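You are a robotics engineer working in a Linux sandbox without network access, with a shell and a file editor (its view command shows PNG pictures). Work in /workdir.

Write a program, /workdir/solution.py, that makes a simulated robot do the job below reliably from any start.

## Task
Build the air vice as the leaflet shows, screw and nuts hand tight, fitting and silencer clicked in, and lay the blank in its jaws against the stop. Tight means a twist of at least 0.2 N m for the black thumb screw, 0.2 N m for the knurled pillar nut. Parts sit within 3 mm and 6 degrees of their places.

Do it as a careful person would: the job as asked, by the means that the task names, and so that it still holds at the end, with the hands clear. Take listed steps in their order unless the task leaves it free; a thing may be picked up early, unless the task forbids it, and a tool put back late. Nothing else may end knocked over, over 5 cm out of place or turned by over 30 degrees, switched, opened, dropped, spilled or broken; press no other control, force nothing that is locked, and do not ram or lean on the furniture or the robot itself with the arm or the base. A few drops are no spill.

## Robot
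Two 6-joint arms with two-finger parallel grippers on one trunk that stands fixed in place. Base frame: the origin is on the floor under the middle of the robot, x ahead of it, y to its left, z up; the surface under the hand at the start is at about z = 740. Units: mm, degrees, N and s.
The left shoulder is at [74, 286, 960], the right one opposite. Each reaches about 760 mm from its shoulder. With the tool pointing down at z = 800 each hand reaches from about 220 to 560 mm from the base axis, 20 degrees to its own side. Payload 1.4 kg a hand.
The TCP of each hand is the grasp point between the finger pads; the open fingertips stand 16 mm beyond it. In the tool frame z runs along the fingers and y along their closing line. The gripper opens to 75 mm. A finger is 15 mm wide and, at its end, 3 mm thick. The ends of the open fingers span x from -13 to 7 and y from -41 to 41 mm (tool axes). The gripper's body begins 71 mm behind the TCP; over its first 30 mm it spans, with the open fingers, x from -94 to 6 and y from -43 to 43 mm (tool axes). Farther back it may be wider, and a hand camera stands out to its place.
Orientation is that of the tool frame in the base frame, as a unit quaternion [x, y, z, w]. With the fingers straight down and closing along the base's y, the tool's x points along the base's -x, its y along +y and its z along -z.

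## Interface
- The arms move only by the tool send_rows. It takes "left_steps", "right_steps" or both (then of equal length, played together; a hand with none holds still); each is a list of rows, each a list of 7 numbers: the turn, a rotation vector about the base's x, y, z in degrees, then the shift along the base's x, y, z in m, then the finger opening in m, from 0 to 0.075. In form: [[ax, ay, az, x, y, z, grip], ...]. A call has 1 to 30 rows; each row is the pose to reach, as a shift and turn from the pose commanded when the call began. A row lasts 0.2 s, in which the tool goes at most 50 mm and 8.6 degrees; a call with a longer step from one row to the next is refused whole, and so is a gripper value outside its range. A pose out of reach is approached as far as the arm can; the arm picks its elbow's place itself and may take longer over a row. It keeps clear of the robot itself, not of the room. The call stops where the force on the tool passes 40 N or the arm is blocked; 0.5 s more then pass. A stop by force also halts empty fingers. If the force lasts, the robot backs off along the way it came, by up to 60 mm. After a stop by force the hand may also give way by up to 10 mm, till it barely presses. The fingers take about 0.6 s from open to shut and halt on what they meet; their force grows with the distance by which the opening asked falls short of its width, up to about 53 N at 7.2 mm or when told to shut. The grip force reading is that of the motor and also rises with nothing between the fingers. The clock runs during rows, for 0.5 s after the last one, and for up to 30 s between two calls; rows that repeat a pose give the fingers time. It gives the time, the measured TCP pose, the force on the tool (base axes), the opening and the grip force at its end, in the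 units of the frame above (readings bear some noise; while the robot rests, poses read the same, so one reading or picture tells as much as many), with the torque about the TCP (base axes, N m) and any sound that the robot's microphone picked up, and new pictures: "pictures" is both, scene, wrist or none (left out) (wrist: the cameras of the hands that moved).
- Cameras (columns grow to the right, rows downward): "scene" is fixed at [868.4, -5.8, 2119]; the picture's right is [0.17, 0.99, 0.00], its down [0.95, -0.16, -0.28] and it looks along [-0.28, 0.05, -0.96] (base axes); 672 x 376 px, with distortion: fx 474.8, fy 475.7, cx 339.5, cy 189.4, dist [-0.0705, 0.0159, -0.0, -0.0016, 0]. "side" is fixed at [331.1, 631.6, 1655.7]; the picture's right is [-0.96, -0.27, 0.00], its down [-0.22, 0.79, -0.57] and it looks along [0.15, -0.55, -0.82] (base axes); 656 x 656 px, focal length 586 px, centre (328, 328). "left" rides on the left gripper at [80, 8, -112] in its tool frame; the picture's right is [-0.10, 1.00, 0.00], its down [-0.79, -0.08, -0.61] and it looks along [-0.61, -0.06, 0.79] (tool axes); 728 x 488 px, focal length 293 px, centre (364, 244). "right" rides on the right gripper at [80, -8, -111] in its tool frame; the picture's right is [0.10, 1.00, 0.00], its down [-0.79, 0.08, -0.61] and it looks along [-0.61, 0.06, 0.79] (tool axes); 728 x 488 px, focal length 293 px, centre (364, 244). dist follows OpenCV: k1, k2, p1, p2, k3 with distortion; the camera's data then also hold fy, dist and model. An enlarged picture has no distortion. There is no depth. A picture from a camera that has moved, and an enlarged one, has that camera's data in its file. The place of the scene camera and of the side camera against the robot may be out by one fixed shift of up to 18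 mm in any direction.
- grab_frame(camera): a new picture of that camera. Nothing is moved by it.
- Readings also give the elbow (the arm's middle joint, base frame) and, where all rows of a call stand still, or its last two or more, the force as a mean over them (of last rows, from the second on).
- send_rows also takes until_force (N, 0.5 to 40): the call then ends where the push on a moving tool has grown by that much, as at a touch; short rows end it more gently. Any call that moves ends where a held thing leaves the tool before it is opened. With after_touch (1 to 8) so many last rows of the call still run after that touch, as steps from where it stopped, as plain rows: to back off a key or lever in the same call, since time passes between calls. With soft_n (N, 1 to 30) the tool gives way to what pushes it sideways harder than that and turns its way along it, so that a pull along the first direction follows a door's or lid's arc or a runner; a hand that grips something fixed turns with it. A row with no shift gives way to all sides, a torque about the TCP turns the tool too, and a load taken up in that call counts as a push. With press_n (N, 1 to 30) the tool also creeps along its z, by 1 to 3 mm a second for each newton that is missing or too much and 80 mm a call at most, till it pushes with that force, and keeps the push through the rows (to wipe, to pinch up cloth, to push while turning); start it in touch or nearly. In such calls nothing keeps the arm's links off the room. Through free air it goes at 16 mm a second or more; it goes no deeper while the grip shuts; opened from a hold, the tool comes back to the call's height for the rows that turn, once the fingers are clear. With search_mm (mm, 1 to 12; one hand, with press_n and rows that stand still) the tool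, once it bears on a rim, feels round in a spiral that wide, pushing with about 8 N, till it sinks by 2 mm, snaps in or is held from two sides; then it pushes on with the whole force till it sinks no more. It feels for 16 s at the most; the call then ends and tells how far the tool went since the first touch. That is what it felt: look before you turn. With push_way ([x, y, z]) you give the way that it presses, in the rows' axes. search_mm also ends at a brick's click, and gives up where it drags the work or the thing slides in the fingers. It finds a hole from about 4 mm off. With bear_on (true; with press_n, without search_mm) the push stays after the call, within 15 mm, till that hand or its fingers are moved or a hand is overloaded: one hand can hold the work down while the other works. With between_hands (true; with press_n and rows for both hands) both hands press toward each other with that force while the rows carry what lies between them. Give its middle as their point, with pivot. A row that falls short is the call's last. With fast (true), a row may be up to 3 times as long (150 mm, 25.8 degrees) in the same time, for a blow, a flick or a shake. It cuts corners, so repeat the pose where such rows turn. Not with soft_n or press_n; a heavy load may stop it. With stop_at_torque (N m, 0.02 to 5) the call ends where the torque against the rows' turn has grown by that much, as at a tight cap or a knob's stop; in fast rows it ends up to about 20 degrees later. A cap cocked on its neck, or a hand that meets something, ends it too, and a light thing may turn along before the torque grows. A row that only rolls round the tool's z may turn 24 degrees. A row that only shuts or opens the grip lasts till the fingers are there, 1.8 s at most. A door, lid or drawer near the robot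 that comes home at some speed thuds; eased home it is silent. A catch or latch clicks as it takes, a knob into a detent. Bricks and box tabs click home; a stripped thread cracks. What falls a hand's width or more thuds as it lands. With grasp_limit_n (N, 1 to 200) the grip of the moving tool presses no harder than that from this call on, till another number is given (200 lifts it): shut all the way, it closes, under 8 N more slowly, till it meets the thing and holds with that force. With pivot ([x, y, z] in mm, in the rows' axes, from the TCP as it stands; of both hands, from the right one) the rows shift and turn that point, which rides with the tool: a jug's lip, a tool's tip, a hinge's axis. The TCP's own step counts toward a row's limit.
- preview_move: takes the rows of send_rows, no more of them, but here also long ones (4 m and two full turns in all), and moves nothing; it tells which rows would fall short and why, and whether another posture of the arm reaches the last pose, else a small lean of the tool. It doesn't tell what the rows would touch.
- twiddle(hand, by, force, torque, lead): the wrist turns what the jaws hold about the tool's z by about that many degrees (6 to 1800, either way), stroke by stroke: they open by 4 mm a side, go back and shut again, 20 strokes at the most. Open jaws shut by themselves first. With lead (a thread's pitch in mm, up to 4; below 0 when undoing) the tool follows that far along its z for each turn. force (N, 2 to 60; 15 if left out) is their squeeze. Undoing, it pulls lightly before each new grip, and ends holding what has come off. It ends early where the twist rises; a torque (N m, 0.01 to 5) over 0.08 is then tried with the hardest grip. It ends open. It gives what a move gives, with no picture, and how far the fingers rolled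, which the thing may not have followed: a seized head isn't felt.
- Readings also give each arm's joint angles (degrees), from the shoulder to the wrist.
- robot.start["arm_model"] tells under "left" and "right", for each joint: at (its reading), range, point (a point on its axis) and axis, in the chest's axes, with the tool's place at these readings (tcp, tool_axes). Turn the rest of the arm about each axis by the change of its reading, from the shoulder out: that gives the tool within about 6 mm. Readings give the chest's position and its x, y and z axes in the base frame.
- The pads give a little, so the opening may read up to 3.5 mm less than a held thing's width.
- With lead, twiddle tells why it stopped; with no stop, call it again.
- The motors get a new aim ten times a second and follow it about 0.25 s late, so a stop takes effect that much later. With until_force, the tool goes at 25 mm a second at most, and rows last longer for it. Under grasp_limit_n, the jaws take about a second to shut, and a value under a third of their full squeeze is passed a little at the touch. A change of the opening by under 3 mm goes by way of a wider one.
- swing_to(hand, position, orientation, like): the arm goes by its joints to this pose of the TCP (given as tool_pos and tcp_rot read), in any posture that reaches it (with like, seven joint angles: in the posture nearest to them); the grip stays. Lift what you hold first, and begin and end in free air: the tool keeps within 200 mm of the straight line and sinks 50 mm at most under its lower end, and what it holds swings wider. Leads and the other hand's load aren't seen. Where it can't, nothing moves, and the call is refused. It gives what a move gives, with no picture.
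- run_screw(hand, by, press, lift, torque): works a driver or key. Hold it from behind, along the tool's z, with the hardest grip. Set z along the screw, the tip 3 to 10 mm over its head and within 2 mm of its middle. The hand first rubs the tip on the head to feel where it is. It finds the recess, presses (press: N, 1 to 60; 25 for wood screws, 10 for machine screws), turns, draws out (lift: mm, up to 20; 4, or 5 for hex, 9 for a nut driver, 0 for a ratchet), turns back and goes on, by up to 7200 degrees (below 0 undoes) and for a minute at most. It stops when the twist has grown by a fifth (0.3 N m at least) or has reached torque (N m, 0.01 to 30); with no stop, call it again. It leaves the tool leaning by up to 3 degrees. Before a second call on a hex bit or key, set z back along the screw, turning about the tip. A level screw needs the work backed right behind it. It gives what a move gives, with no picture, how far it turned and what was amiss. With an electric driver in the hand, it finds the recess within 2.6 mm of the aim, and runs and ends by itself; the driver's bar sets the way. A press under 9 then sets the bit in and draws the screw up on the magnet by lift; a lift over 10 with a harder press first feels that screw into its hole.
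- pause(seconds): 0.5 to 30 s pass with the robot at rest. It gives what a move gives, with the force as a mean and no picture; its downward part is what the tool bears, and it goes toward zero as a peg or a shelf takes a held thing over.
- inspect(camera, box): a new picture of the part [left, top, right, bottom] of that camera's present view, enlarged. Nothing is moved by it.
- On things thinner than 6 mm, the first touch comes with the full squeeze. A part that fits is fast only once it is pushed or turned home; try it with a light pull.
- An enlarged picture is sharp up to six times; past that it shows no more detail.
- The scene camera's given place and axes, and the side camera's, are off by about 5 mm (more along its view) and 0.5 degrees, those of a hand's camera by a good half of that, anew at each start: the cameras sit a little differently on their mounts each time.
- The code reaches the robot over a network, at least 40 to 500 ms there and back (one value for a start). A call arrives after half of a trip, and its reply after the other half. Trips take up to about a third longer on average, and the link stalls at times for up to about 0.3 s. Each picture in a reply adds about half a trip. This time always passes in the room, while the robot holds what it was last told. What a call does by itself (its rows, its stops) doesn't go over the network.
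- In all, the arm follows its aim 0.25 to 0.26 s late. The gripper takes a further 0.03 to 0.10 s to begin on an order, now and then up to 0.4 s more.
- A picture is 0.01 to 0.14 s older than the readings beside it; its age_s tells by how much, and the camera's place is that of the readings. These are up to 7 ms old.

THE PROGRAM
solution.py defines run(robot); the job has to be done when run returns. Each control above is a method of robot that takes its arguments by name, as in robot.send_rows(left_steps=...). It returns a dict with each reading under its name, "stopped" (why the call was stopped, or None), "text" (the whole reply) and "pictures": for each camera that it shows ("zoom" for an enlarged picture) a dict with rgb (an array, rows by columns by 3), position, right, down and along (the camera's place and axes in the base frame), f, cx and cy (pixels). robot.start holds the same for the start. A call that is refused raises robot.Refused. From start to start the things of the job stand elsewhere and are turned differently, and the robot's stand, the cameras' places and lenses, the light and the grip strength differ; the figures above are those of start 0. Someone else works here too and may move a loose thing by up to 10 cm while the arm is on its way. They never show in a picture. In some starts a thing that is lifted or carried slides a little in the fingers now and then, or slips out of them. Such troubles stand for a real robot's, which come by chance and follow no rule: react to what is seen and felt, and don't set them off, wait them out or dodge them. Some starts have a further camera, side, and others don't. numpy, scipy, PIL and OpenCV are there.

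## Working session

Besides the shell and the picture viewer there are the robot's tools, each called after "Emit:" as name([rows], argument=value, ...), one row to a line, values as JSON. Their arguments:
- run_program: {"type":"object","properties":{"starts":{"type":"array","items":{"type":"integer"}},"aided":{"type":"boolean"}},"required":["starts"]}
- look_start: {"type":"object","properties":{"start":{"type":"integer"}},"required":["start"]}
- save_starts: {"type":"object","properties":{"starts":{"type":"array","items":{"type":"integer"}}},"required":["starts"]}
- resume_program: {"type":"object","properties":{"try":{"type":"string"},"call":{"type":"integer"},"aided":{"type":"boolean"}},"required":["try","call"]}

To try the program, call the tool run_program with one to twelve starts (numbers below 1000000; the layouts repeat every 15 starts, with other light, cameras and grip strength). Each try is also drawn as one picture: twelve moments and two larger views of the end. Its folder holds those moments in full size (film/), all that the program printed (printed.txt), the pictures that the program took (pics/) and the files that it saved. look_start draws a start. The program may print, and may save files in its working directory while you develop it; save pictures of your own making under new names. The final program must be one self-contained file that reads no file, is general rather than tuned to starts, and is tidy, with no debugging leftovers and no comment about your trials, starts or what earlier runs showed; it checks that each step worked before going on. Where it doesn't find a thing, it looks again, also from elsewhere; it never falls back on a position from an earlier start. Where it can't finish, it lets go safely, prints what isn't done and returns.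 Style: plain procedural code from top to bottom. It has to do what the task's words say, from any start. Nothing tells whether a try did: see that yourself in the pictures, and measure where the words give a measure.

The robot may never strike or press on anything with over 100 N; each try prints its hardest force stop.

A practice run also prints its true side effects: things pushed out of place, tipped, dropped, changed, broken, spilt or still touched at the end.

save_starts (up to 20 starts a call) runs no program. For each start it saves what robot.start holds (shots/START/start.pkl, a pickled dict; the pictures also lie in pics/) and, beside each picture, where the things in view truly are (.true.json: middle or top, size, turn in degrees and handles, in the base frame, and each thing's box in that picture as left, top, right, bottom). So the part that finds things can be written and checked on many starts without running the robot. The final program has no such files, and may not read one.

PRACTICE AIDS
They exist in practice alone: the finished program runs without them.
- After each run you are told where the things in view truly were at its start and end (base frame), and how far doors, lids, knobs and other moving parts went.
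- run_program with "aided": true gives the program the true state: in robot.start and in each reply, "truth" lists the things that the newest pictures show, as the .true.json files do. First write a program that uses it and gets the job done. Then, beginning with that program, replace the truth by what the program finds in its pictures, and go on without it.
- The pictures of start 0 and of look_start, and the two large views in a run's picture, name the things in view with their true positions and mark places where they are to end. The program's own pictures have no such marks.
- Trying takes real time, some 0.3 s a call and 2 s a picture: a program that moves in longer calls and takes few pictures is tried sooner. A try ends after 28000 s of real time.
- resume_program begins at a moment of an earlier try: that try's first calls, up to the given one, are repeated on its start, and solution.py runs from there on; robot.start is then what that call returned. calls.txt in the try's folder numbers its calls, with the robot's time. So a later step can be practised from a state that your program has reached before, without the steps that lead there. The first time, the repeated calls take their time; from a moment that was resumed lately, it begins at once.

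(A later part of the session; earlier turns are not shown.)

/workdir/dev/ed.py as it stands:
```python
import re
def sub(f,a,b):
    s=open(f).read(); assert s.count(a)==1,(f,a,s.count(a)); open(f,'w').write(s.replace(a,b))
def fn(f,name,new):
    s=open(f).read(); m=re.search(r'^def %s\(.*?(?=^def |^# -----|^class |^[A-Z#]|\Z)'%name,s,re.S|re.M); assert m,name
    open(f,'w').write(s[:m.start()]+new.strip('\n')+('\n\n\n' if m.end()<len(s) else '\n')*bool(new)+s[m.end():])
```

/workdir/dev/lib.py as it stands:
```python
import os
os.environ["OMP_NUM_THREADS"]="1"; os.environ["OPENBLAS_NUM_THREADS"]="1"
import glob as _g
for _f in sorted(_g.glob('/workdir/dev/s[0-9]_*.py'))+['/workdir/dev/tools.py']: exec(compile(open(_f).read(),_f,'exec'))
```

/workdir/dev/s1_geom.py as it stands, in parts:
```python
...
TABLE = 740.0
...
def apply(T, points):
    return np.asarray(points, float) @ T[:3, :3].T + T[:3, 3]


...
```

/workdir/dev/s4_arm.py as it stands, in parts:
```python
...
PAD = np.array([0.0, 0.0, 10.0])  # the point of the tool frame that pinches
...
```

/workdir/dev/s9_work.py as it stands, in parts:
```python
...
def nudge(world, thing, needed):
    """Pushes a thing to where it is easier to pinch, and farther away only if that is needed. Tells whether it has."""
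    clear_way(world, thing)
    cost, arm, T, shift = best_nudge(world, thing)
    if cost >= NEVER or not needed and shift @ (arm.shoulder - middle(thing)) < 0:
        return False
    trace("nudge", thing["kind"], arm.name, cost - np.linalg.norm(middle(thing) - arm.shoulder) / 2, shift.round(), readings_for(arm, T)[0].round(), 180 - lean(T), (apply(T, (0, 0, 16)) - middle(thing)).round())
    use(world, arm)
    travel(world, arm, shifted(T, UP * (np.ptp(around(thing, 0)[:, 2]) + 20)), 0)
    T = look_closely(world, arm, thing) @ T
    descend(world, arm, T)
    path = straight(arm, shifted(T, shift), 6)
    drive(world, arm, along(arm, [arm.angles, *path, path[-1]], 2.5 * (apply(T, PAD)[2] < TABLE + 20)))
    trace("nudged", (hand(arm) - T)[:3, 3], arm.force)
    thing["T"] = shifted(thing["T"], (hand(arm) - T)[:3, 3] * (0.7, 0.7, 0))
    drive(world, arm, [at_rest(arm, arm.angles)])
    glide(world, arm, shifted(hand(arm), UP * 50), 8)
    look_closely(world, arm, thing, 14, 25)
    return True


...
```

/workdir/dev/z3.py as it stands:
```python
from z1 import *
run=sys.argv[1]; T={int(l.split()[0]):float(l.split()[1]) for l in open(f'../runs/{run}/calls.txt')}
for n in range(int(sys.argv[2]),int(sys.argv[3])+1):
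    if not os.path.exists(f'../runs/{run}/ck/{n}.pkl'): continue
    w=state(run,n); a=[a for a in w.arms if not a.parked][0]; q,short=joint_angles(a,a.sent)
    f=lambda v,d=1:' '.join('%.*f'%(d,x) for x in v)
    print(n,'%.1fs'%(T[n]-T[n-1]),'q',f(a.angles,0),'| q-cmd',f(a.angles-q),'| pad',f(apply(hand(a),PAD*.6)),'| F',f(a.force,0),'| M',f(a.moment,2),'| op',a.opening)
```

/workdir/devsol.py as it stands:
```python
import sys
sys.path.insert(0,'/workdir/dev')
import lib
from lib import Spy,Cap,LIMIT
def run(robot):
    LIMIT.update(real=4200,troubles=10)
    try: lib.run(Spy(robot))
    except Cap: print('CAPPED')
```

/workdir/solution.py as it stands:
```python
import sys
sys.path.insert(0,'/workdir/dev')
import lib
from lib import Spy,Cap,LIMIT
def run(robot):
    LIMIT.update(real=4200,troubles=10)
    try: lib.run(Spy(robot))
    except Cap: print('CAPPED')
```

View /workdir/v/m.png

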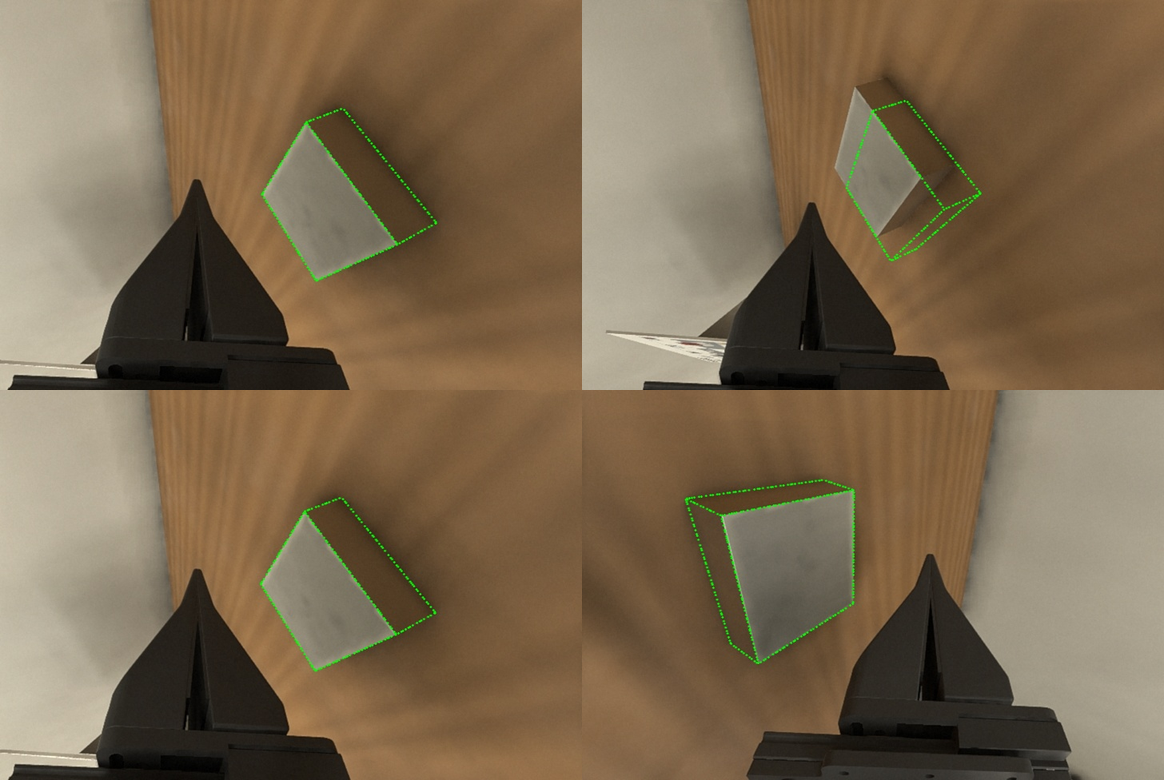

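```bash
cd /workdir/dev; python3 - <<'E'
from ed import *
sub('s9_work.py','2.5 * (apply(T, PAD)[2] < TABLE + 20)','2.5 * (apply(T, PAD)[2] < TABLE + 28)')
E
cat build.py; cat s1_geom.py s2_shapes.py s4_arm.py
```

```text
import ast,glob,sys,re
src=''.join(open(f).read() for f in sorted(glob.glob('/workdir/dev/s[0-9]_*.py')))
lines=src.split('\n'); drop=set()
def is_trace(n):
    if isinstance(n,ast.Expr) and isinstance(n.value,ast.Call) and getattr(n.value.func,'id','') in ('trace','trace_view'): return True
    return isinstance(n,(ast.For,ast.If)) and all(is_trace(b) for b in n.body) and not n.orelse
for n in ast.walk(ast.parse(src)):
    if is_trace(n): drop|=set(range(n.lineno-1,n.end_lineno))
out='\n'.join(l for i,l in enumerate(lines) if i not in drop)
out=re.sub(r'\n{4,}','\n\n\n',out).rstrip('\n')+'\n'
assert not re.search(r'\btrace(_view)?\(|DEG',out.replace('np.trace(',''))
compile(out,'x','exec'); open(sys.argv[1] if len(sys.argv)>1 else '/workdir/solution.py','w').write(out); print(len(out.split('\n')),'lines')
"""Builds the air vice of the leaflet and lays the blank in its jaws.

Lengths are in mm. Poses are 4 x 4 matrices. A small motion ("twist") is a shift followed by a
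rotation vector in radians, about a given pivot.
"""
import contextlib
import itertools
import re
from types import SimpleNamespace

import cv2
import numpy as np
from scipy.spatial import ConvexHull
from scipy.spatial.transform import Rotation

TABLE = 740.0
UP = np.array([0.0, 0.0, 1.0])
DOWN = np.diag([-1.0, 1.0, -1.0])


# ---------------------------------------------------------------- poses

def rot(vector):
    return cv2.Rodrigues(np.asarray(vector, float))[0]


def rotvec(R):
    return Rotation.from_matrix(R).as_rotvec()


def ry(degrees):
    return rot([0, np.radians(degrees), 0])


def rz(degrees):
    return rot([0, 0, np.radians(degrees)])


def pose(R=None, p=(0, 0, 0)):
    T = np.eye(4)
    if R is not None:
        T[:3, :3] = R
    T[:3, 3] = p
    return T


def inv(T):
    return pose(T[:3, :3].T, -T[:3, :3].T @ T[:3, 3])


def apply(T, points):
    return np.asarray(points, float) @ T[:3, :3].T + T[:3, 3]


def shifted(T, by):
    return pose(T[:3, :3], T[:3, 3] + by)


def about(R, pivot):
    return pose(R, pivot - R @ pivot)


def twist_pose(twist, pivot):
    return shifted(about(rot(twist[3:]), pivot), twist[:3])


def pose_twist(X, pivot):
    return np.r_[apply(X, pivot) - pivot, rotvec(X[:3, :3])]


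def unit(v):
    return v / (np.linalg.norm(v, axis=-1, keepdims=True) + 1e-12)


def lean(T):
    """Degrees between a pose's z and the vertical."""
    return np.degrees(np.arccos(np.clip(T[2, 2], -1, 1)))


def heading(T):
    return np.degrees(np.arctan2(T[1, 0], T[0, 0]))


def turn_onto(a, b):
    """The least rotation that takes direction a to direction b."""
    axis = np.cross(a, b)
    return rot(unit(axis) * np.arctan2(np.linalg.norm(axis), np.dot(a, b)))


def spread(mm, degrees, R=np.eye(3)):
    """Covariance of a twist, from standard deviations along and about the axes of R."""
    C = np.zeros((6, 6))
    C[:3, :3] = R @ np.diag(np.square(np.broadcast_to(mm, 3))) @ R.T
    C[3:, 3:] = R @ np.diag(np.square(np.radians(np.broadcast_to(degrees, 3)))) @ R.T
    return C


def lever(by):
    """Carries a twist over to a pivot that lies `by` farther on."""
    A = np.eye(6)
    A[:3, 3:] = np.cross(by, np.eye(3))
    return A


# ---------------------------------------------------------------- shapes

def hull_planes(points):
    """The outward planes of a convex piece, padded to a fixed number."""
    planes = np.unique(ConvexHull(points).equations.round(4), axis=0)
    return planes[np.arange(14) % len(planes)]


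def line_points(a, b, step):
    a, b = np.asarray(a, float), np.asarray(b, float)
    count = int(np.linalg.norm(b - a) / step + 1.37)
    return a + np.outer((np.arange(count) + 0.5) / count, b - a), np.tile(unit(b - a), (count, 1))


def ring_points(F, radius, z, count):
    a = (np.arange(count) + 0.5) * 2 * np.pi / count
    points = np.c_[radius * np.cos(a), radius * np.sin(a), np.full(count, z)]
    return apply(F, points), np.c_[-np.sin(a), np.cos(a), 0 * a] @ F[:3, :3].T


def box_creases(boxes, step):
    """Points and directions along the sharp edges of a union of boxes."""
    found = []
    for box, axis, i, j in itertools.product(boxes, range(3), (0, 1), (0, 1)):
        u, v = (axis + 1) % 3, (axis + 2) % 3
        ends = np.zeros((2, 3))
        ends[:, axis], ends[:, u], ends[:, v] = box[axis], box[u, i], box[v, j]
        points, directions = line_points(*ends, step)
        filled = 0
        for su, sv in itertools.product((-0.02, 0.02), repeat=2):
            probe = (points + su * np.eye(3)[u] + sv * np.eye(3)[v])[:, None]
            filled += ((probe > boxes[:, :, 0]) & (probe < boxes[:, :, 1])).all(2).any(1)
        found.append((points[filled % 2 == 1], directions[filled % 2 == 1]))
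    return found


def shape(boxes=(), lathes=(), holes=(), lines=(), lumps=(), step=0.7):
    """A model for seeing a thing and for keeping clear of it.

    boxes: (x0, x1, y0, y1, z0, z1); lathes: (frame, [(radius, z), ...]); holes: rims as
    (x, y, z, radius); lines: pairs of points; lumps: convex point sets that show no edges.
    """
    boxes = np.array(boxes, float).reshape(-1, 3, 2)
    edges = box_creases(boxes, step) + [line_points(a, b, step) for a, b in lines]
    pieces = [np.array(list(itertools.product(*box))) for box in boxes]
    pieces += [np.array(lump, float) for lump in lumps]
    cones = []
    for F, profile in lathes:
        edges += [ring_points(F, r, z, int(r * 9 + 4.37)) for r, z in profile]
        for (r0, z0), (r1, z1) in zip(profile, profile[1:]):
            if z1 > z0:
                pieces.append(np.vstack([ring_points(F, r0, z0, 12)[0], ring_points(F, r1, z1, 12)[0]]))
            if z1 > z0 + 2:
                cones.append((F, r0, z0, r1, z1))
    edges += [ring_points(pose(p=(x, y, 0)), r, z, int(r * 9 + 4.37)) for x, y, z, r in holes]
    edges.append((np.zeros((0, 3)), np.zeros((0, 3))))
    corners = np.vstack(pieces)
    middle = (corners.min(0) + corners.max(0)) / 2
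    return dict(points=np.vstack([e[0] for e in edges]), directions=np.vstack([e[1] for e in edges]),
                gaps=np.concatenate([np.full(len(e[0]), step if np.ptp(e[1], axis=0).max() < 0.1 else 0.7)
                                     for e in edges if len(e[0])] + [[]]),
                cones=cones, holes=holes, pieces=pieces, planes=np.array([hull_planes(p) for p in pieces]),
                centres=np.array([p.mean(0) for p in pieces]),
                radii=np.array([np.linalg.norm(p - p.mean(0), axis=1).max() for p in pieces]),
                corners=corners, middle=middle, radius=np.linalg.norm(corners - middle, axis=1).max())


def upright(x, y, profile):
    return pose(p=(x, y, 0)), profile


def drum(radius, z0, z1, x=0):
    return np.vstack([ring_points(pose(p=(x, 0, 0)), radius, z, 12)[0] for z in (z0, z1)])


def block(x0, x1, y0, y1, z0, z1):
    return list(itertools.product((x0, x1), (y0, y1), (z0, z1)))


def t_slot(face, way, half):
    """The boxes around a jaw's T slot, which goes in from x = face."""
    x0, x1, x2 = face, face + way * 4.07, face + way * 9.1
    boxes = [(*sorted((x0, x2)), -half, half, 0, 8.2)]
    for side in (-1, 1):
        boxes.append((*sorted((x0, x1)), *sorted((side * 4.96, side * half)), 8.2, 32))
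        boxes.append((*sorted((x1, x2)), *sorted((side * 9.9, side * half)), 8.2, 32))
    return boxes


def finger(side):
    """One finger, with its flat inner face at y = 0 of the tool frame."""
    def section(x0, x1, thickness, z):
        return [(x0, 0, z), (x1, 0, z), (x1, side * thickness, z), (x0, side * thickness, z)]
    tip, waist, root = section(-6, 5.8, 2.7, 16), section(-26.9, 6.6, 7, -11.3), section(-62, 7, 22.6, -50)
    heel = section(-60, 0, 19, -42) + section(-97, 7, 28, -55) + section(-97, 7, 28, -71)
    return shape(lumps=[tip + waist, waist + root, heel],
                 lines=[(tip[0], tip[1]), (tip[1], tip[2]), (tip[2], waist[2]), (waist[2], root[2]), (tip[0], waist[0])])


# Each thing's frame is at the middle of its foot. The base's x runs from the fixed jaw to the cylinder.
DECK, RAIL, RACK_TOP = 21.6, 27.7, 16.0
PLATE = [(-15.1, -36.5, DECK), (58.3, -36.5, DECK), (58.3, 36.5, DECK), (-15.1, 36.5, DECK)]
RACK_HOLES = [(x, -28, RACK_TOP, 5.5 if x < 0 else 4.2) for x in (-112, -67, -22, 23, 68)]
STEM = upright(0, 0, [(3.1, 0), (3.9, 0.9), (3.9, 8)])
SHAPES = dict(
    base=shape([(-135, 135, -64.9, 64.9, 0, DECK), (-15.8, 135, 36.6, 64.9, DECK, RAIL),
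                (-15.8, 135, -64.9, -36.6, DECK, RAIL)],
               [upright(x, y, [(3.7, RAIL), (3.7, 49.5), (2.9, 51)]) for x in (13.1, 92.2) for y in (-52, 52)]
               + [upright(x, y, [(2.9, RAIL), (2.9, 32.8), (1.7, 34.8)]) for x in (-1.9, 28.1) for y in (-52, 52)],
               [(-116, 26, DECK, 5.1), (-116, -26, DECK, 5.1), (-116, 0, DECK, 4.2), (-54.7, 37.6, DECK, 5.1)],
               [(PLATE[i - 1], PLATE[i]) for i in range(4)], step=2),
    rack=shape([(-135, 135, -52, 52, 0, RACK_TOP)],
               [upright(x, 28, [(3.7, RACK_TOP), (3.7, 26.6), (2.5, 28)]) for x in (-112, -58, -4, 50, 113)],
               RACK_HOLES, step=2),
    leaflet=shape(lumps=[block(0, 230, -210, 210, 0, 4) + [(150, -210, 280), (150, 210, 280)]], step=2,
                  lines=[((0, -210, 4), (0, 210, 4)), ((0, -210, 4), (20, -210, 41)), ((0, 210, 4), (20, 210, 41))]),
    spacer=shape(lathes=[upright(0, 0, [(9, 0), (9, 14)])], holes=[(0, 0, 14, 4.3), (0, 0, 0, 4.3)]),
    dowel=shape(lathes=[upright(0, 0, [(3.5, 0), (5, 1.7), (5, 28.3), (3.5, 30)])]),
    fixed=shape([(-19, 9.9, -38, 38, 0, 32)] + t_slot(19, -1, 38),
                holes=[(-5, y, z, r) for y, r in ((-26, 5.35), (0, 4.25), (26, 5.35)) for z in (0, 32)]),
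    screw=shape(lathes=[upright(0, 0, [(2.8, 0), (3.9, 1.5), (3.9, 42), (8, 42), (8, 52), (12.95, 52), (12.95, 66)])]),
    slider=shape([(-10.9, 10.9, -25, 25, 0, 32), (-20, 20, 25, 36, 0, 5.7), (-20, 20, -36, -25, 0, 5.7)]
                 + t_slot(-20, 1, 25) + t_slot(20, -1, 25)),
    keeper=shape([(-24, 24, -18, 18, 0, 10)],
                 holes=[(x, 7, z, r) for x, r in ((-15.1, 3.8), (0, 4.7), (15.1, 3.8)) for z in (0, 10)]),
    cylinder=shape([(-30, 30, -25, 25, 0, 42), (-20, 20, 25, 63, 6, 15.9), (-20, 20, -63, -25, 6, 15.9)],
                   [(pose(ry(-90), (0, 0, 20.3)), [(9.9, 30), (9.9, 31), (3.9, 31), (3.9, 74), (8.2, 74), (8.2, 78)])],
                   [(0, y, z, 4.5) for y in (-52, 52) for z in (6, 15.9)] + [(x, 0, 42, 4.25) for x in (-18, 18)]),
    nut=shape(lathes=[upright(0, 0, [(7.5, 0), (7.5, 23.8), (12.6, 23.8), (12.25, 37)])],
              holes=[(0, 0, 37, 4.3), (0, 0, 0, 4.3)]),
    soft=shape([(0, 7.6, -28, 28, 0, 40), (7.6, 11.6, -28, 28, 0, 35), (-4.7, 0, -4.4, 4.4, 10.5, 31.8),
                (-9.1, -4.7, -9.3, 9.3, 10.5, 31.8)]),
    guard=shape([(-16.4, 16.4, -25.5, 25.5, 33.6, 36.3), (-16.4, 16.4, 22.7, 25.5, 0, 33.6),
                 (-16.4, 16.4, -25.5, -22.7, 0, 33.6)]),
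    silencer=shape(lathes=[STEM, upright(0, 0, [(6.9, 16), (5.2, 30), (4.1, 31.1)])], lumps=[drum(7.8, 8, 16)]),
    fitting=shape(lathes=[STEM, upright(0, 0, [(7, 16), (7, 27)])], holes=[(0, 0, 27, 2.9)], lumps=[drum(7.8, 8, 16)]),
    pin=shape(lathes=[upright(0, 0, [(3.6, 0), (5, 1.6), (5, 51.6), (5, 64.5), (3.8, 66)])]),
    blank=shape([(-32, 32, -28.2, 28.2, 0, 19)]),
    beam=shape([(-79, 163, -433, 433, 798, 860)], lumps=[drum(42, 860, 960, 60) + (0, y, 0) for y in (-300, 300)], step=6),
    finger=finger(1),
    thumb=finger(-1),
    palm=shape(lumps=[block(-97, 7, -45, 45, -90, -64), drum(33, -250, -90, -44)]),
    limb=shape(lumps=[block(-75, 45, -50, 50, -40, 300)]),
)
ROUND = ("dowel", "screw", "nut", "spacer", "silencer", "fitting", "pin")


# ---------------------------------------------------------------- the arms' geometry

LIMITS = np.array([[-125, -60, 20, -85, -80, -115], [125, 112, 165, 85, 80, 115]], float)
FRICTION = np.array([0.45, 1.5, 1.1, 1.05, 0.75, 0.6])  # degrees by which each joint trails its command
DRAG = np.array([0, 0, 0, 0.5, 0.5, 0.5])  # rows by which the wrist's joints lag behind the others
STIFFNESS = np.array([80, 80, 80, 10, 10, 10]) * 1000 * np.radians(1) ** 2  # N mm per square degree
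WRIST = np.array([-44.0, 0.0, -166.3])
OFFSET, UPPER_ARM, FOREARM, CROOK, WRIST_LINK = 20.0, 264.0, 252.24, 13.76, 74.0
SPAN, OPEN = 514.0, 75.0
PAD = np.array([0.0, 0.0, 10.0])  # the point of the tool frame that pinches
FLEX = 0.45  # mm that the arm bends, unseen by its motors, for each newton of push


def tool_pose(arm, angles):
    """The tool's pose at these joint angles, and its twist for a degree of each joint."""
    links = ((0, 0, 0), (OFFSET, 0, 0), (0, 0, UPPER_ARM), ry(-CROOK) @ (0, 0, FOREARM), (0, 0, WRIST_LINK), (0, 0, 0))
    T, axes, points = pose(p=arm.shoulder), [], []
    for link, axis, angle in zip(links, (2, 1, 1, 1, 0, 2), np.radians(angles)):
        T = T @ pose(rot(np.eye(3)[axis] * angle), link)
        axes.append(T[:3, axis])
        points.append(T[:3, 3])
    T = T @ pose(p=-WRIST)
    return T, np.radians(np.vstack([np.cross(axes, T[:3, 3] - points).T, np.transpose(axes)]))


def joint_angles(arm, T):
    """The joint angles for one tool pose or a stack of them, and by how much (mm) the arm is too short."""
    R = T[..., :3, :3]
    x, y, z = np.moveaxis(R @ WRIST + T[..., :3, 3] - arm.shoulder, -1, 0)
    swing = np.arctan2(y, x)
    c, s = np.cos(swing)[..., None], np.sin(swing)[..., None]
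    outward, sideways = c * R[..., 0, :] + s * R[..., 1, :], c * R[..., 1, :] - s * R[..., 0, :]
    pitch = np.arctan2(outward[..., 2], R[..., 2, 2]) % (2 * np.pi)
    out, up = np.hypot(x, y) - OFFSET - WRIST_LINK * np.sin(pitch), z - WRIST_LINK * np.cos(pitch)
    span = np.clip(np.hypot(out, up), 20, SPAN)
    elbow = np.arccos((span ** 2 - UPPER_ARM ** 2 - FOREARM ** 2) / (2 * UPPER_ARM * FOREARM))
    shoulder = np.arctan2(out, up) - np.arctan2(FOREARM * np.sin(elbow), UPPER_ARM + FOREARM * np.cos(elbow))
    elbow = elbow + np.radians(CROOK)
    angles = [swing, shoulder, elbow, pitch - shoulder - elbow, -np.arcsin(np.clip(sideways[..., 2], -1, 1)),
              np.arctan2(sideways[..., 0], sideways[..., 1])]
    return np.degrees(np.stack(angles, -1)), np.hypot(out, up) - SPAN


def make_arm(name, side):
    """An arm. Its error, which the hand camera measures, is a shift, six joint offsets and a sag."""
    return SimpleNamespace(
        name=name, side=side, shoulder=np.array([60.0, 300 * side, 960]), camera=None, local=np.eye(4),
        error=np.r_[np.zeros(9), 0.3], doubt=np.diag(np.square([18, 18, 3, 0.8, 0.8, 0.8, 2.2, 1.8, 2.8, 0.3])),
        angles=None, sent=None, grip=OPEN, opening=OPEN, held=None, load=np.zeros(6), trim=np.zeros(6), parked=False,
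        failures=[])


def sag(angles):
    """How much the arm's weight bends each joint, relatively."""
    upper, fore, wrist = np.moveaxis(np.sin(np.radians(np.cumsum(angles[..., 1:4], -1) - (0, CROOK, 0))), -1, 0)
    return np.stack([0 * upper, upper + 0.6 * fore + 0.2 * wrist, 1.5 * fore + 0.45 * wrist, wrist, 0 * upper, 0 * upper], -1)


def bearing(arm, point):
    """The direction from the arm's shoulder to a point, in degrees."""
    return np.degrees(np.arctan2(*(point - arm.shoulder)[1::-1]))


def stretch(angles):
    """How far the arm is stretched beyond the postures in which its readings can be relied on: 0, or up to 3."""
    return np.maximum(66 - angles[..., 2], 0) / 12


def hand(arm, angles=None):
    """Where the tool truly is at these joint readings, or at the present ones."""
    angles = arm.angles if angles is None else angles
    return arm.local @ shifted(tool_pose(arm, angles + arm.error[3:9] + arm.error[9] * sag(angles))[0], arm.error[:3])


def readings_for(arm, T):
    """The joint readings that put the tool at a pose or a stack of them, and the room left to the arm's limits."""
    T = pose(p=-arm.error[:3]) @ inv(arm.local) @ T
    angles, short = joint_angles(arm, T)
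    angles = angles - arm.error[3:9]
    angles = angles - arm.error[9] * sag(angles)
    room = np.minimum(np.minimum(angles - LIMITS[0], LIMITS[1] - angles).min(-1), -short)
    return np.clip(angles, *LIMITS), room
```

```bash
cd /workdir; for k in blank guard; do grep -H "HOME? $k" runs/04[6-9]*/log.txt | sed -E 's#runs/([^/]*)/log.txt:\[([0-9]+) [^]]*\]#\1 \2#; s/ +/ /g' | cut -c1-100; done; cat runs/04[6-9]*/log.txt | grep TEXT | sed -E 's/^\[[^]]*\]//; s/[0-9.]+/N/g' | sort | uniq -c | sort -rn | head; W=130 dev/G 049_start79 980 1003
```

```text
046_start16 1025 HOME? blank 0.89 319 [ 0.29 2.32 0.4 -0.85 -0.05 1.49]
046_start16 1029 HOME? blank 0.91 338 [ 0.28 2.3 0.2 -0.91 -0.17 1.54]
046_start16 1033 HOME? blank 0.96 293 [ 1.05 2.64 -0.71 -0.04 -0.46 1.54]
046_start16 1049 HOME? blank 0.88 327 [-0.16 0.41 -0.41 -0.01 0.15 0.08]
046_start25 898 HOME? blank 0.95 321 [ 0.48 0.07 -1.01 0.22 -0.02 -0.28]
046_start26 847 HOME? blank 0.91 366 [-0.46 -0.35 -0.95 0.07 0.15 0.39]
047_start18 840 HOME? blank 0.88 360 [-0.34 0.54 0.42 -1.01 0.01 -0.04]
047_start20 847 HOME? blank 0.94 326 [ 0.68 -0.58 -0.87 -0.07 -0.07 0.08]
047_start27 1019 HOME? blank 0.95 329 [ 0.06 -0.45 0.1 -0.86 0.22 -0.03]
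048_start15 858 HOME? blank 0.90 366 [-0.13 1.52 0.16 -0.93 -0.09 -0.15]
048_start15 862 HOME? blank 0.94 364 [ 0.22 1.78 -0.58 -0.11 -0.32 -0.14]
048_start15 866 HOME? blank 0.93 375 [-0. 1.44 0.15 -0.78 0.27 0.13]
048_start28 834 HOME? blank 0.97 337 [-0.49 -0.16 -0.79 0.04 0.02 0.42]
048_start52 1051 HOME? blank 0.92 379 [-0.29 1.42 -0.8 0.02 0.01 0.24]
049_start21 939 HOME? blank 0.95 325 [ 0.04 0.52 -0.93 0.22 0.09 0.26]
049_start23 810 HOME? blank 0.91 330 [ 0.03 0.36 -0.86 0.12 -0.01 0.11]
049_start32 636 HOME? blank 0.91 393 [ 0.23 -0.08 -0.14 -0.83 0.21 0.4 ]
049_start79 1001 HOME? blank 0.80 363 [-0.02 -0.98 -0.55 -0.02 0. 0.16]
046_start16 931 HOME? guard 0.00 0 [-0. 0. 0. 0. 0. 0.]
046_start16 931 HOME? guard 0.00 0 [-0. 0. 0. 0. 0. 0.]
046_start16 935 HOME? guard 0.65 150 [-1.38 -0.11 -1.62 -0.37 4.09 1.64]
046_start19 1009 HOME? guard 0.74 264 [-0.96 -1.56 -0.19 0.02 0.03 0.96]
046_start25 796 HOME? guard 0.89 201 [ 1.55 1.13 -0.52 0.2 0.01 -0.09]
046_start26 732 HOME? guard 0.91 126 [-0.06 -0.35 -0.49 0.29 1.93 -0.49]
047_start18 732 HOME? guard 0.82 272 [-1.32 -1.58 -0.12 -0.1 0.4 -0.3 ]
047_start20 761 HOME? guard 0.93 299 [-1.52 -1.42 0.65 -1. 0.15 0.21]
047_start27 902 HOME? guard 0.93 237 [-0.36 -1.52 7.1 18.09 -0.19 -0.62]
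047_start27 927 HOME? guard 0.96 240 [-1.34 0.18 -0.08 -0.52 0.07 0.17]
047_start37 811 HOME? guard 0.98 74 [-0.42 -0.03 0.19 -0.17 -0.52 1.08]
048_start15 734 HOME? guard 0.90 291 [ 0.52 0.72 -0.39 0.03 1.09 0.11]
048_start28 736 HOME? guard 0.86 275 [-0.33 -1.78 -0.29 0.04 0.41 -0.83]
048_start52 961 HOME? guard 0.94 92 [-0.97 1.22 0.16 -0.28 -0.19 0.6 ]
049_start21 818 HOME? guard 0.93 117 [ 2.37 -1.66 -0.29 -0.07 1.33 -0.28]
049_start21 825 HOME? guard 0.79 198 [ 4.22 -1.29 -0.42 0.45 0.1 -0.04]
049_start21 829 HOME? guard 0.92 179 [ 2.85 -1.07 0.19 -1.17 0.47 0.51]
049_start21 845 HOME? guard 0.77 265 [-0.64 -1.54 -0.13 0.09 0.24 -1.2 ]
049_start23 737 HOME? guard 0.92 293 [-0.61 1.02 -0.13 0.08 0.46 0.2 ]
049_start32 572 HOME? guard 0.96 142 [ 0.68 -1.23 -0.61 0.18 0.33 -0.65]
049_start79 909 HOME? guard 0.93 228 [-0.93 0.54 -0.68 1.09 0.06 -2.12]
     38  TEXT heard: snap
      8  TEXT heard: pop
981 plan blank left pick 0.13 direct 1.70 1.70 via 1000.00 tilt 30.00 J3 94.25
985 alight [0.5 -0. 0.2 -0. 0.1 -0.1] J3 92 True
986 closely blank 0.72 263 [0.93 -0.61 0.9 -0.15 0.29 -0.19]
987 alight [0.1 -0.2 0.4 -0.1 -0.1 -0.2] J3 93 False
988 gripped 56.20 [-0.46 0.01 -0.23 0.22 -0.11 0.05]
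989 site True 1.49 [585. 158. 797.] gap 6.50
990 alight [-0.6 -0. 1.1 -0.1 -0.2 -0.2] J3 73 True
992 vice 0.92 301 [-0.04 -0.03 0. 0. -0. 0.03]
993 bearings left 0.75 469 [0.22 -0.6 0.08 -0.04 0.13 0.03] [1.59 5.86 2.32 -0.01 -0.35 -0.17 0.59 -0.29 -4.39 0.35]
993 held blank 0.89 323 [-0.23 0.04 0.18 -0.02 0.33 -0.15]
994 alight [1.4 0.1 0.4 0.1 -0.1 0.] J3 73 False
994 peck 0 [-0.1 1.4 3.4] early 0.71
995 bear 1 0.00 [-0.2 0.4 0.8] [0.7 -0.3 0.9]
995 height 1.06 of 4.29
996 bear 3 1.50 [-1.4 -0.1 -0.1] [-0.9 0.6 1.5]
996 height 0.46 of 4.29
1000 vice 0.92 305 [-0.01 0.01 0. 0. -0. 0.]
1001 bearings left 0.75 524 [-0.06 -0.71 -0.04 -0. -0.09 0.14] [1.58 5.84 2.4 -0.01 -0.34 -0.16 0.57 -0.29 -4.39 0.35]
1001 HOME? blank 0.80 363 [-0.02 -0.98 -0.55 -0.02 0. 0.16]
1001 DONE blank
```

```bash
cd /workdir; for r in runs/04[6-9]*; do echo -n "${r#runs/}: "; grep -E "heard|DONE (guard|silencer|fitting|pin)" $r/log.txt | sed -E 's/^\[([0-9]+) [^]]*\]/\1/; s/TEXT heard: //; s/DONE /=/' | tr '\n' ';'; echo; done
```

```text
046_start16: 935 =guard;951 snap;956 =silencer;969 snap;974 =fitting;994 =pin;
046_start19: 1009 =guard;1135 snap;1140 =silencer;1154 snap;1159 =fitting;1195 =pin;
046_start25: 796 =guard;807 snap;808 pop;816 snap;817 pop;829 snap;834 =silencer;845 snap;850 =fitting;867 =pin;
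046_start26: 732 =guard;758 snap;763 =silencer;808 snap;813 =fitting;830 =pin;
047_start18: 732 =guard;748 snap;753 =silencer;768 snap;769 pop;777 snap;778 pop;784 snap;789 =fitting;806 =pin;
047_start20: 761 =guard;773 snap;778 =silencer;789 snap;794 =fitting;814 =pin;
047_start27: 927 =guard;944 snap;949 =silencer;961 snap;966 =fitting;986 =pin;
047_start37: 811 =guard;822 snap;827 =silencer;838 snap;843 =fitting;
048_start15: 734 =guard;760 snap;765 =silencer;778 snap;779 pop;790 snap;791 pop;797 snap;802 =fitting;818 =pin;
048_start28: 736 =guard;751 snap;756 =silencer;770 snap;775 =fitting;792 =pin;
048_start52: 961 =guard;974 snap;979 =silencer;992 snap;997 =fitting;1016 =pin;
048_start64: 
049_start21: 845 =guard;859 snap;864 =silencer;876 snap;877 pop;888 snap;889 pop;901 snap;906 =fitting;923 =pin;
049_start23: 737 =guard;753 snap;758 =silencer;772 snap;777 =fitting;794 =pin;
049_start32: 572 =guard;583 snap;588 =silencer;599 snap;604 =fitting;620 =pin;
049_start79: 909 =guard;925 snap;930 =silencer;943 snap;948 =fitting;968 =pin;
```

```bash
cd /workdir; W=130 dev/G 049_start21 864 906 vice bearings; cd dev; python3 z3.py 049_start21 875 878; python3 z3.py 049_start21 887 890;  python3 z3.py 049_start21 899 903; python3 z3.py 048_start15 777 780; python3 z3.py 047_start18 767 770;  python3 z3.py 046_start25 806 809; echo good; python3 z3.py 049_start23 771 774; python3 z3.py 049_start79 942 945
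```

```text
864 HOME? silencer 0.81 114 [-0.2 -0.01 -0.1 0.24 -0.2 -0.]
864 DONE silencer
864 plan fitting right pick 0.18 direct 0.36 0.27 via 1000.00 tilt 35.35 J3 150.58
865 alight [-0.8 0.1 0.2 0. 0. 0.3] J3 147 True
866 closely fitting 0.93 121 [1.34 -0.94 1.9 0.03 -0.01 0.]
867 alight [0.6 0.3 0.5 -0.2 -0.2 -0.] J3 150 False
868 gripped 12.60 [-0.86 0.45 -0.07 0.08 -0.28 0.02]
869 site True 0.37 [536. 31. 796.] gap 9
870 alight [0.1 -0.5 -0.1 -0.1 -0.2 -0.3] J3 67 True
873 held fitting 0.95 106 [-0.15 0.14 0.32 0.09 -0.12 -0.05]
874 alight [-0. 0.4 0.1 -0.1 -0.3 0.3] J3 69 False
874 peck 0 [-0.4 0.1 6.1] early 0
875 bear 1 0.00 [-0.3 -0.5 -1.1] [-2.4 -2.2 0.5]
875 height 0.74 of 8
876 TEXT heard: snap
876 bear 4 1 [-1.2 0.1 -2.3] [-2. -1.9 3.]
877 TEXT heard: pop
881 HOME? fitting 0.95 121 [-0.52 -0.66 0.17 -0.57 0.57 -0.01]
881 plan fitting left pick 0.13 direct 0.27 0.27 via 1000.00 tilt 30.02 J3 72.20
885 alight [-0.2 0.6 -1.7 0.2 0.2 -0.1] J3 66 True
886 closely fitting 0.90 92 [0.12 -1.57 0.01 -0.05 -0.16 -0.11]
887 alight [-0.5 0.2 0.1 0.1 -0. 0.] J3 72 False
888 TEXT heard: snap
888 gripped 12.90 [-0.14 -0.67 -0.05 -0.07 -0.03 0.11]
889 TEXT heard: pop
889 site True 0.27 [536. 31. 796.] gap 9
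890 alight [-0.4 0.3 0.3 -0.1 -0.1 0.1] J3 70 True
893 held fitting 0.93 99 [-0.42 -0.07 -0.59 0.21 -0.17 -0.12]
894 alight [0.7 -0.1 2.1 -0.2 -0.1 -0.] J3 71 False
894 peck 0 [0.2 0.7 8.1] early 0
895 bear 1 0.00 [0.6 -0.5 4.5] [1. -0.8 3.2]
895 height 9.07 of 8
896 alight [0.7 0.2 2.2 -0.1 -0.1 -0.1] J3 71 False
896 peck 1 [-0.6 0.2 8.2] early 0
897 bear 1 0.00 [0.6 0.1 4.5] [0.4 -0.4 3.4]
897 height 9.27 of 8
898 alight [0.3 -0.1 1.4 -0. 0. 0.] J3 71 False
898 peck 2 [0.8 -0.1 7.4] early 0
899 bear 1 0.00 [-0.2 -0.5 -1.6] [-4.7 1.6 -0.7]
899 height 1.18 of 8
900 bear 1 0.00 [0. -0.4 2.] [-2.4 0.6 1.5]
900 height 1.74 of 8
901 TEXT heard: snap
901 bear 3 1.50 [-0.4 -0.7 0.4] [-0.8 0. 3.6]
901 height 1.14 of 8
906 HOME? fitting 0.89 113 [1.21 -0.27 -0.21 -0.23 -0.54 0.22]
906 DONE fitting
906 plan pin left pick 0.14 direct 0.27 0.12 via 1000.00 tilt 30.15 J3 67.63
875 1.7s q 34 50 70 20 -16 -22 | q-cmd -0.1 -0.7 0.5 -1.0 -0.2 -0.3 | pad 535.0 28.5 824.1 | F -2 -2 0 | M 0.00 -0.07 -0.01 | op 12.6
876 3.1s q 34 50 71 19 -16 -22 | q-cmd 0.0 -2.0 0.3 -3.7 -0.7 -0.4 | pad 534.2 29.1 821.3 | F -2 -2 3 | M -0.01 0.13 0.08 | op 12.6
877 1.5s q 34 50 71 19 -16 -22 | q-cmd -0.0 -2.2 0.2 -3.7 -0.7 -0.5 | pad 535.2 29.2 823.3 | F 3 2 1 | M -0.01 0.04 0.01 | op 31.6
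878 2.0s q 34 44 77 15 -17 -22 | q-cmd -0.2 -3.7 11.1 -11.8 -0.5 -0.3 | pad 533.1 27.8 850.9 | F -1 -1 -1 | M -0.03 -0.02 -0.12 | op 31.6
887 3.7s q -28 48 72 30 10 21 | q-cmd -0.1 -0.1 0.1 0.2 -0.1 0.0 | pad 534.6 30.9 823.2 | F 1 -0 0 | M 0.04 0.03 0.04 | op 32.0
888 1.4s q -28 48 72 30 10 21 | q-cmd -0.1 -0.1 0.1 0.1 -0.2 0.1 | pad 534.6 30.2 823.2 | F -2 -0 0 | M 0.03 0.09 -0.04 | op 12.9
889 1.6s q -28 47 70 33 10 21 | q-cmd -0.0 0.2 0.0 -0.3 -0.0 0.0 | pad 536.4 29.5 842.8 | F 2 -2 -0 | M 0.02 0.02 0.01 | op 12.9
890 4.3s q -28 47 71 33 10 20 | q-cmd -0.0 -0.2 0.5 -0.0 -0.1 -0.0 | pad 534.6 32.5 841.5 | F -2 2 0 | M 0.06 0.03 -0.01 | op 12.9
899 1.5s q -28 49 72 30 10 20 | q-cmd -0.1 -0.3 0.2 -0.7 0.1 0.0 | pad 535.0 31.0 823.7 | F -5 2 -1 | M 0.01 -0.04 -0.02 | op 12.6
900 1.2s q -28 49 72 30 10 20 | q-cmd -0.0 -0.6 -0.2 -0.1 0.1 0.0 | pad 535.2 31.1 823.5 | F -2 1 2 | M -0.02 0.05 -0.01 | op 12.6
901 3.2s q -28 49 72 30 10 20 | q-cmd 0.0 -1.1 -0.8 -1.0 0.6 0.0 | pad 534.7 30.9 822.0 | F -1 0 4 | M -0.10 -0.10 -0.04 | op 12.6
902 1.2s q -28 49 72 31 10 20 | q-cmd -0.0 -1.1 -0.8 -0.3 0.3 0.0 | pad 532.3 32.2 820.8 | F -1 1 3 | M -0.04 -0.09 -0.06 | op 31.6
903 2.0s q -28 47 66 38 10 20 | q-cmd 0.1 0.4 -0.2 0.5 0.0 0.1 | pad 534.0 32.0 860.3 | F 0 0 -0 | M 0.02 -0.02 -0.04 | op 31.6
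777 1.3s q 34 51 69 22 -11 -11 | q-cmd -0.1 -0.5 -0.3 -0.4 -0.5 0.1 | pad 534.0 37.7 825.5 | F 2 1 2 | M -0.01 0.06 -0.02 | op 12.4
778 3.2s q 34 51 69 21 -11 -11 | q-cmd 0.0 -1.2 -0.4 -2.2 -0.7 -0.1 | pad 533.4 38.1 823.2 | F -4 -3 1 | M 0.10 -0.01 0.10 | op 12.4
779 1.2s q 34 51 69 23 -11 -11 | q-cmd -0.0 -1.3 -0.4 -0.7 -0.7 -0.2 | pad 528.7 34.5 820.9 | F -3 -1 2 | M 0.09 -0.05 0.09 | op 32.4
780 2.1s q 34 49 65 29 -11 -11 | q-cmd -0.1 0.4 0.1 0.1 -0.2 0.2 | pad 532.7 37.8 859.4 | F 2 2 -0 | M 0.04 0.01 -0.01 | op 32.4
767 1.5s q -26 50 70 33 12 21 | q-cmd -0.0 -0.3 0.2 -0.8 0.1 0.1 | pad 519.4 42.4 822.8 | F 2 0 0 | M 0.00 -0.05 -0.02 | op 14.2
768 3.3s q -26 50 70 32 12 21 | q-cmd -0.0 -1.7 -0.1 -2.2 0.5 0.3 | pad 519.0 42.6 821.8 | F 1 1 3 | M 0.00 -0.05 -0.05 | op 13.9
769 1.3s q -26 50 70 33 12 21 | q-cmd -0.0 -1.6 -0.1 -1.1 0.5 0.3 | pad 514.9 44.5 819.6 | F -1 1 2 | M -0.06 -0.06 -0.09 | op 31.9
770 2.2s q -26 48 65 40 12 21 | q-cmd -0.1 0.3 0.4 -0.1 0.0 0.1 | pad 518.1 42.8 858.8 | F 3 -1 0 | M 0.03 0.07 -0.01 | op 31.9
806 3.6s q -13 52 68 33 27 42 | q-cmd -0.1 -0.3 0.5 -0.1 0.1 -0.2 | pad 583.9 141.1 824.2 | F -3 -0 -0 | M -0.01 -0.05 -0.03 | op 14.0
807 1.3s q -13 52 68 32 27 43 | q-cmd 0.0 -0.5 0.3 -0.6 0.2 -0.1 | pad 584.0 142.6 818.1 | F -6 0 1 | M -0.01 -0.17 0.10 | op 14.0
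808 1.6s q -13 52 68 32 27 43 | q-cmd -0.1 -0.5 0.3 -0.6 0.2 -0.1 | pad 583.9 141.8 818.6 | F -0 1 -0 | M 0.00 0.00 0.02 | op 32.0
809 2.0s q -13 50 63 39 27 43 | q-cmd -0.1 0.3 -0.0 -0.0 -0.0 0.0 | pad 584.4 142.0 855.9 | F 0 1 -1 | M 0.00 -0.07 -0.02 | op 32.0
good
771 3.2s q -28 50 66 37 9 18 | q-cmd -0.0 0.1 -0.2 0.3 -0.0 0.1 | pad 542.9 62.6 829.4 | F -2 -0 -0 | M -0.02 -0.02 0.02 | op 12.8
772 1.5s q -28 51 67 36 9 18 | q-cmd -0.0 -0.3 0.2 -0.7 0.2 0.1 | pad 542.2 62.8 822.2 | F -9 4 -1 | M 0.07 -0.01 0.01 | op 12.8
773 1.7s q -28 51 67 36 9 18 | q-cmd -0.1 -0.3 0.1 -0.7 0.1 -0.0 | pad 542.2 62.1 822.7 | F 0 0 0 | M 0.00 0.00 0.02 | op 31.8
774 2.1s q -28 49 62 43 9 19 | q-cmd -0.1 0.6 -0.0 0.2 0.0 0.1 | pad 541.0 62.6 856.1 | F 7 -4 2 | M 0.03 0.10 -0.03 | op 31.8
942 1.2s q 30 55 68 17 6 5 | q-cmd -0.0 -0.9 0.6 -1.1 -0.1 -0.1 | pad 581.0 -7.5 823.1 | F 2 1 1 | M 0.03 0.10 0.01 | op 12.9
943 3.3s q 30 55 68 16 6 5 | q-cmd -0.0 -1.9 0.7 -3.2 -0.1 -0.3 | pad 580.6 -7.5 821.5 | F -2 -3 2 | M 0.05 0.05 0.13 | op 12.9
944 1.2s q 30 55 69 17 6 5 | q-cmd -0.1 -1.9 1.1 -2.0 -0.1 -0.3 | pad 575.3 -11.0 816.2 | F -0 -1 3 | M -0.06 0.09 0.02 | op 32.0
945 2.3s q 30 52 65 23 6 5 | q-cmd -0.0 -0.0 1.0 -0.3 -0.0 0.1 | pad 578.3 -8.5 857.1 | F -2 -1 -1 | M 0.00 -0.01 0.00 | op 32.0
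```

```bash
cd /workdir; cp devsol.py solution.py
```

```text
(no output)
```

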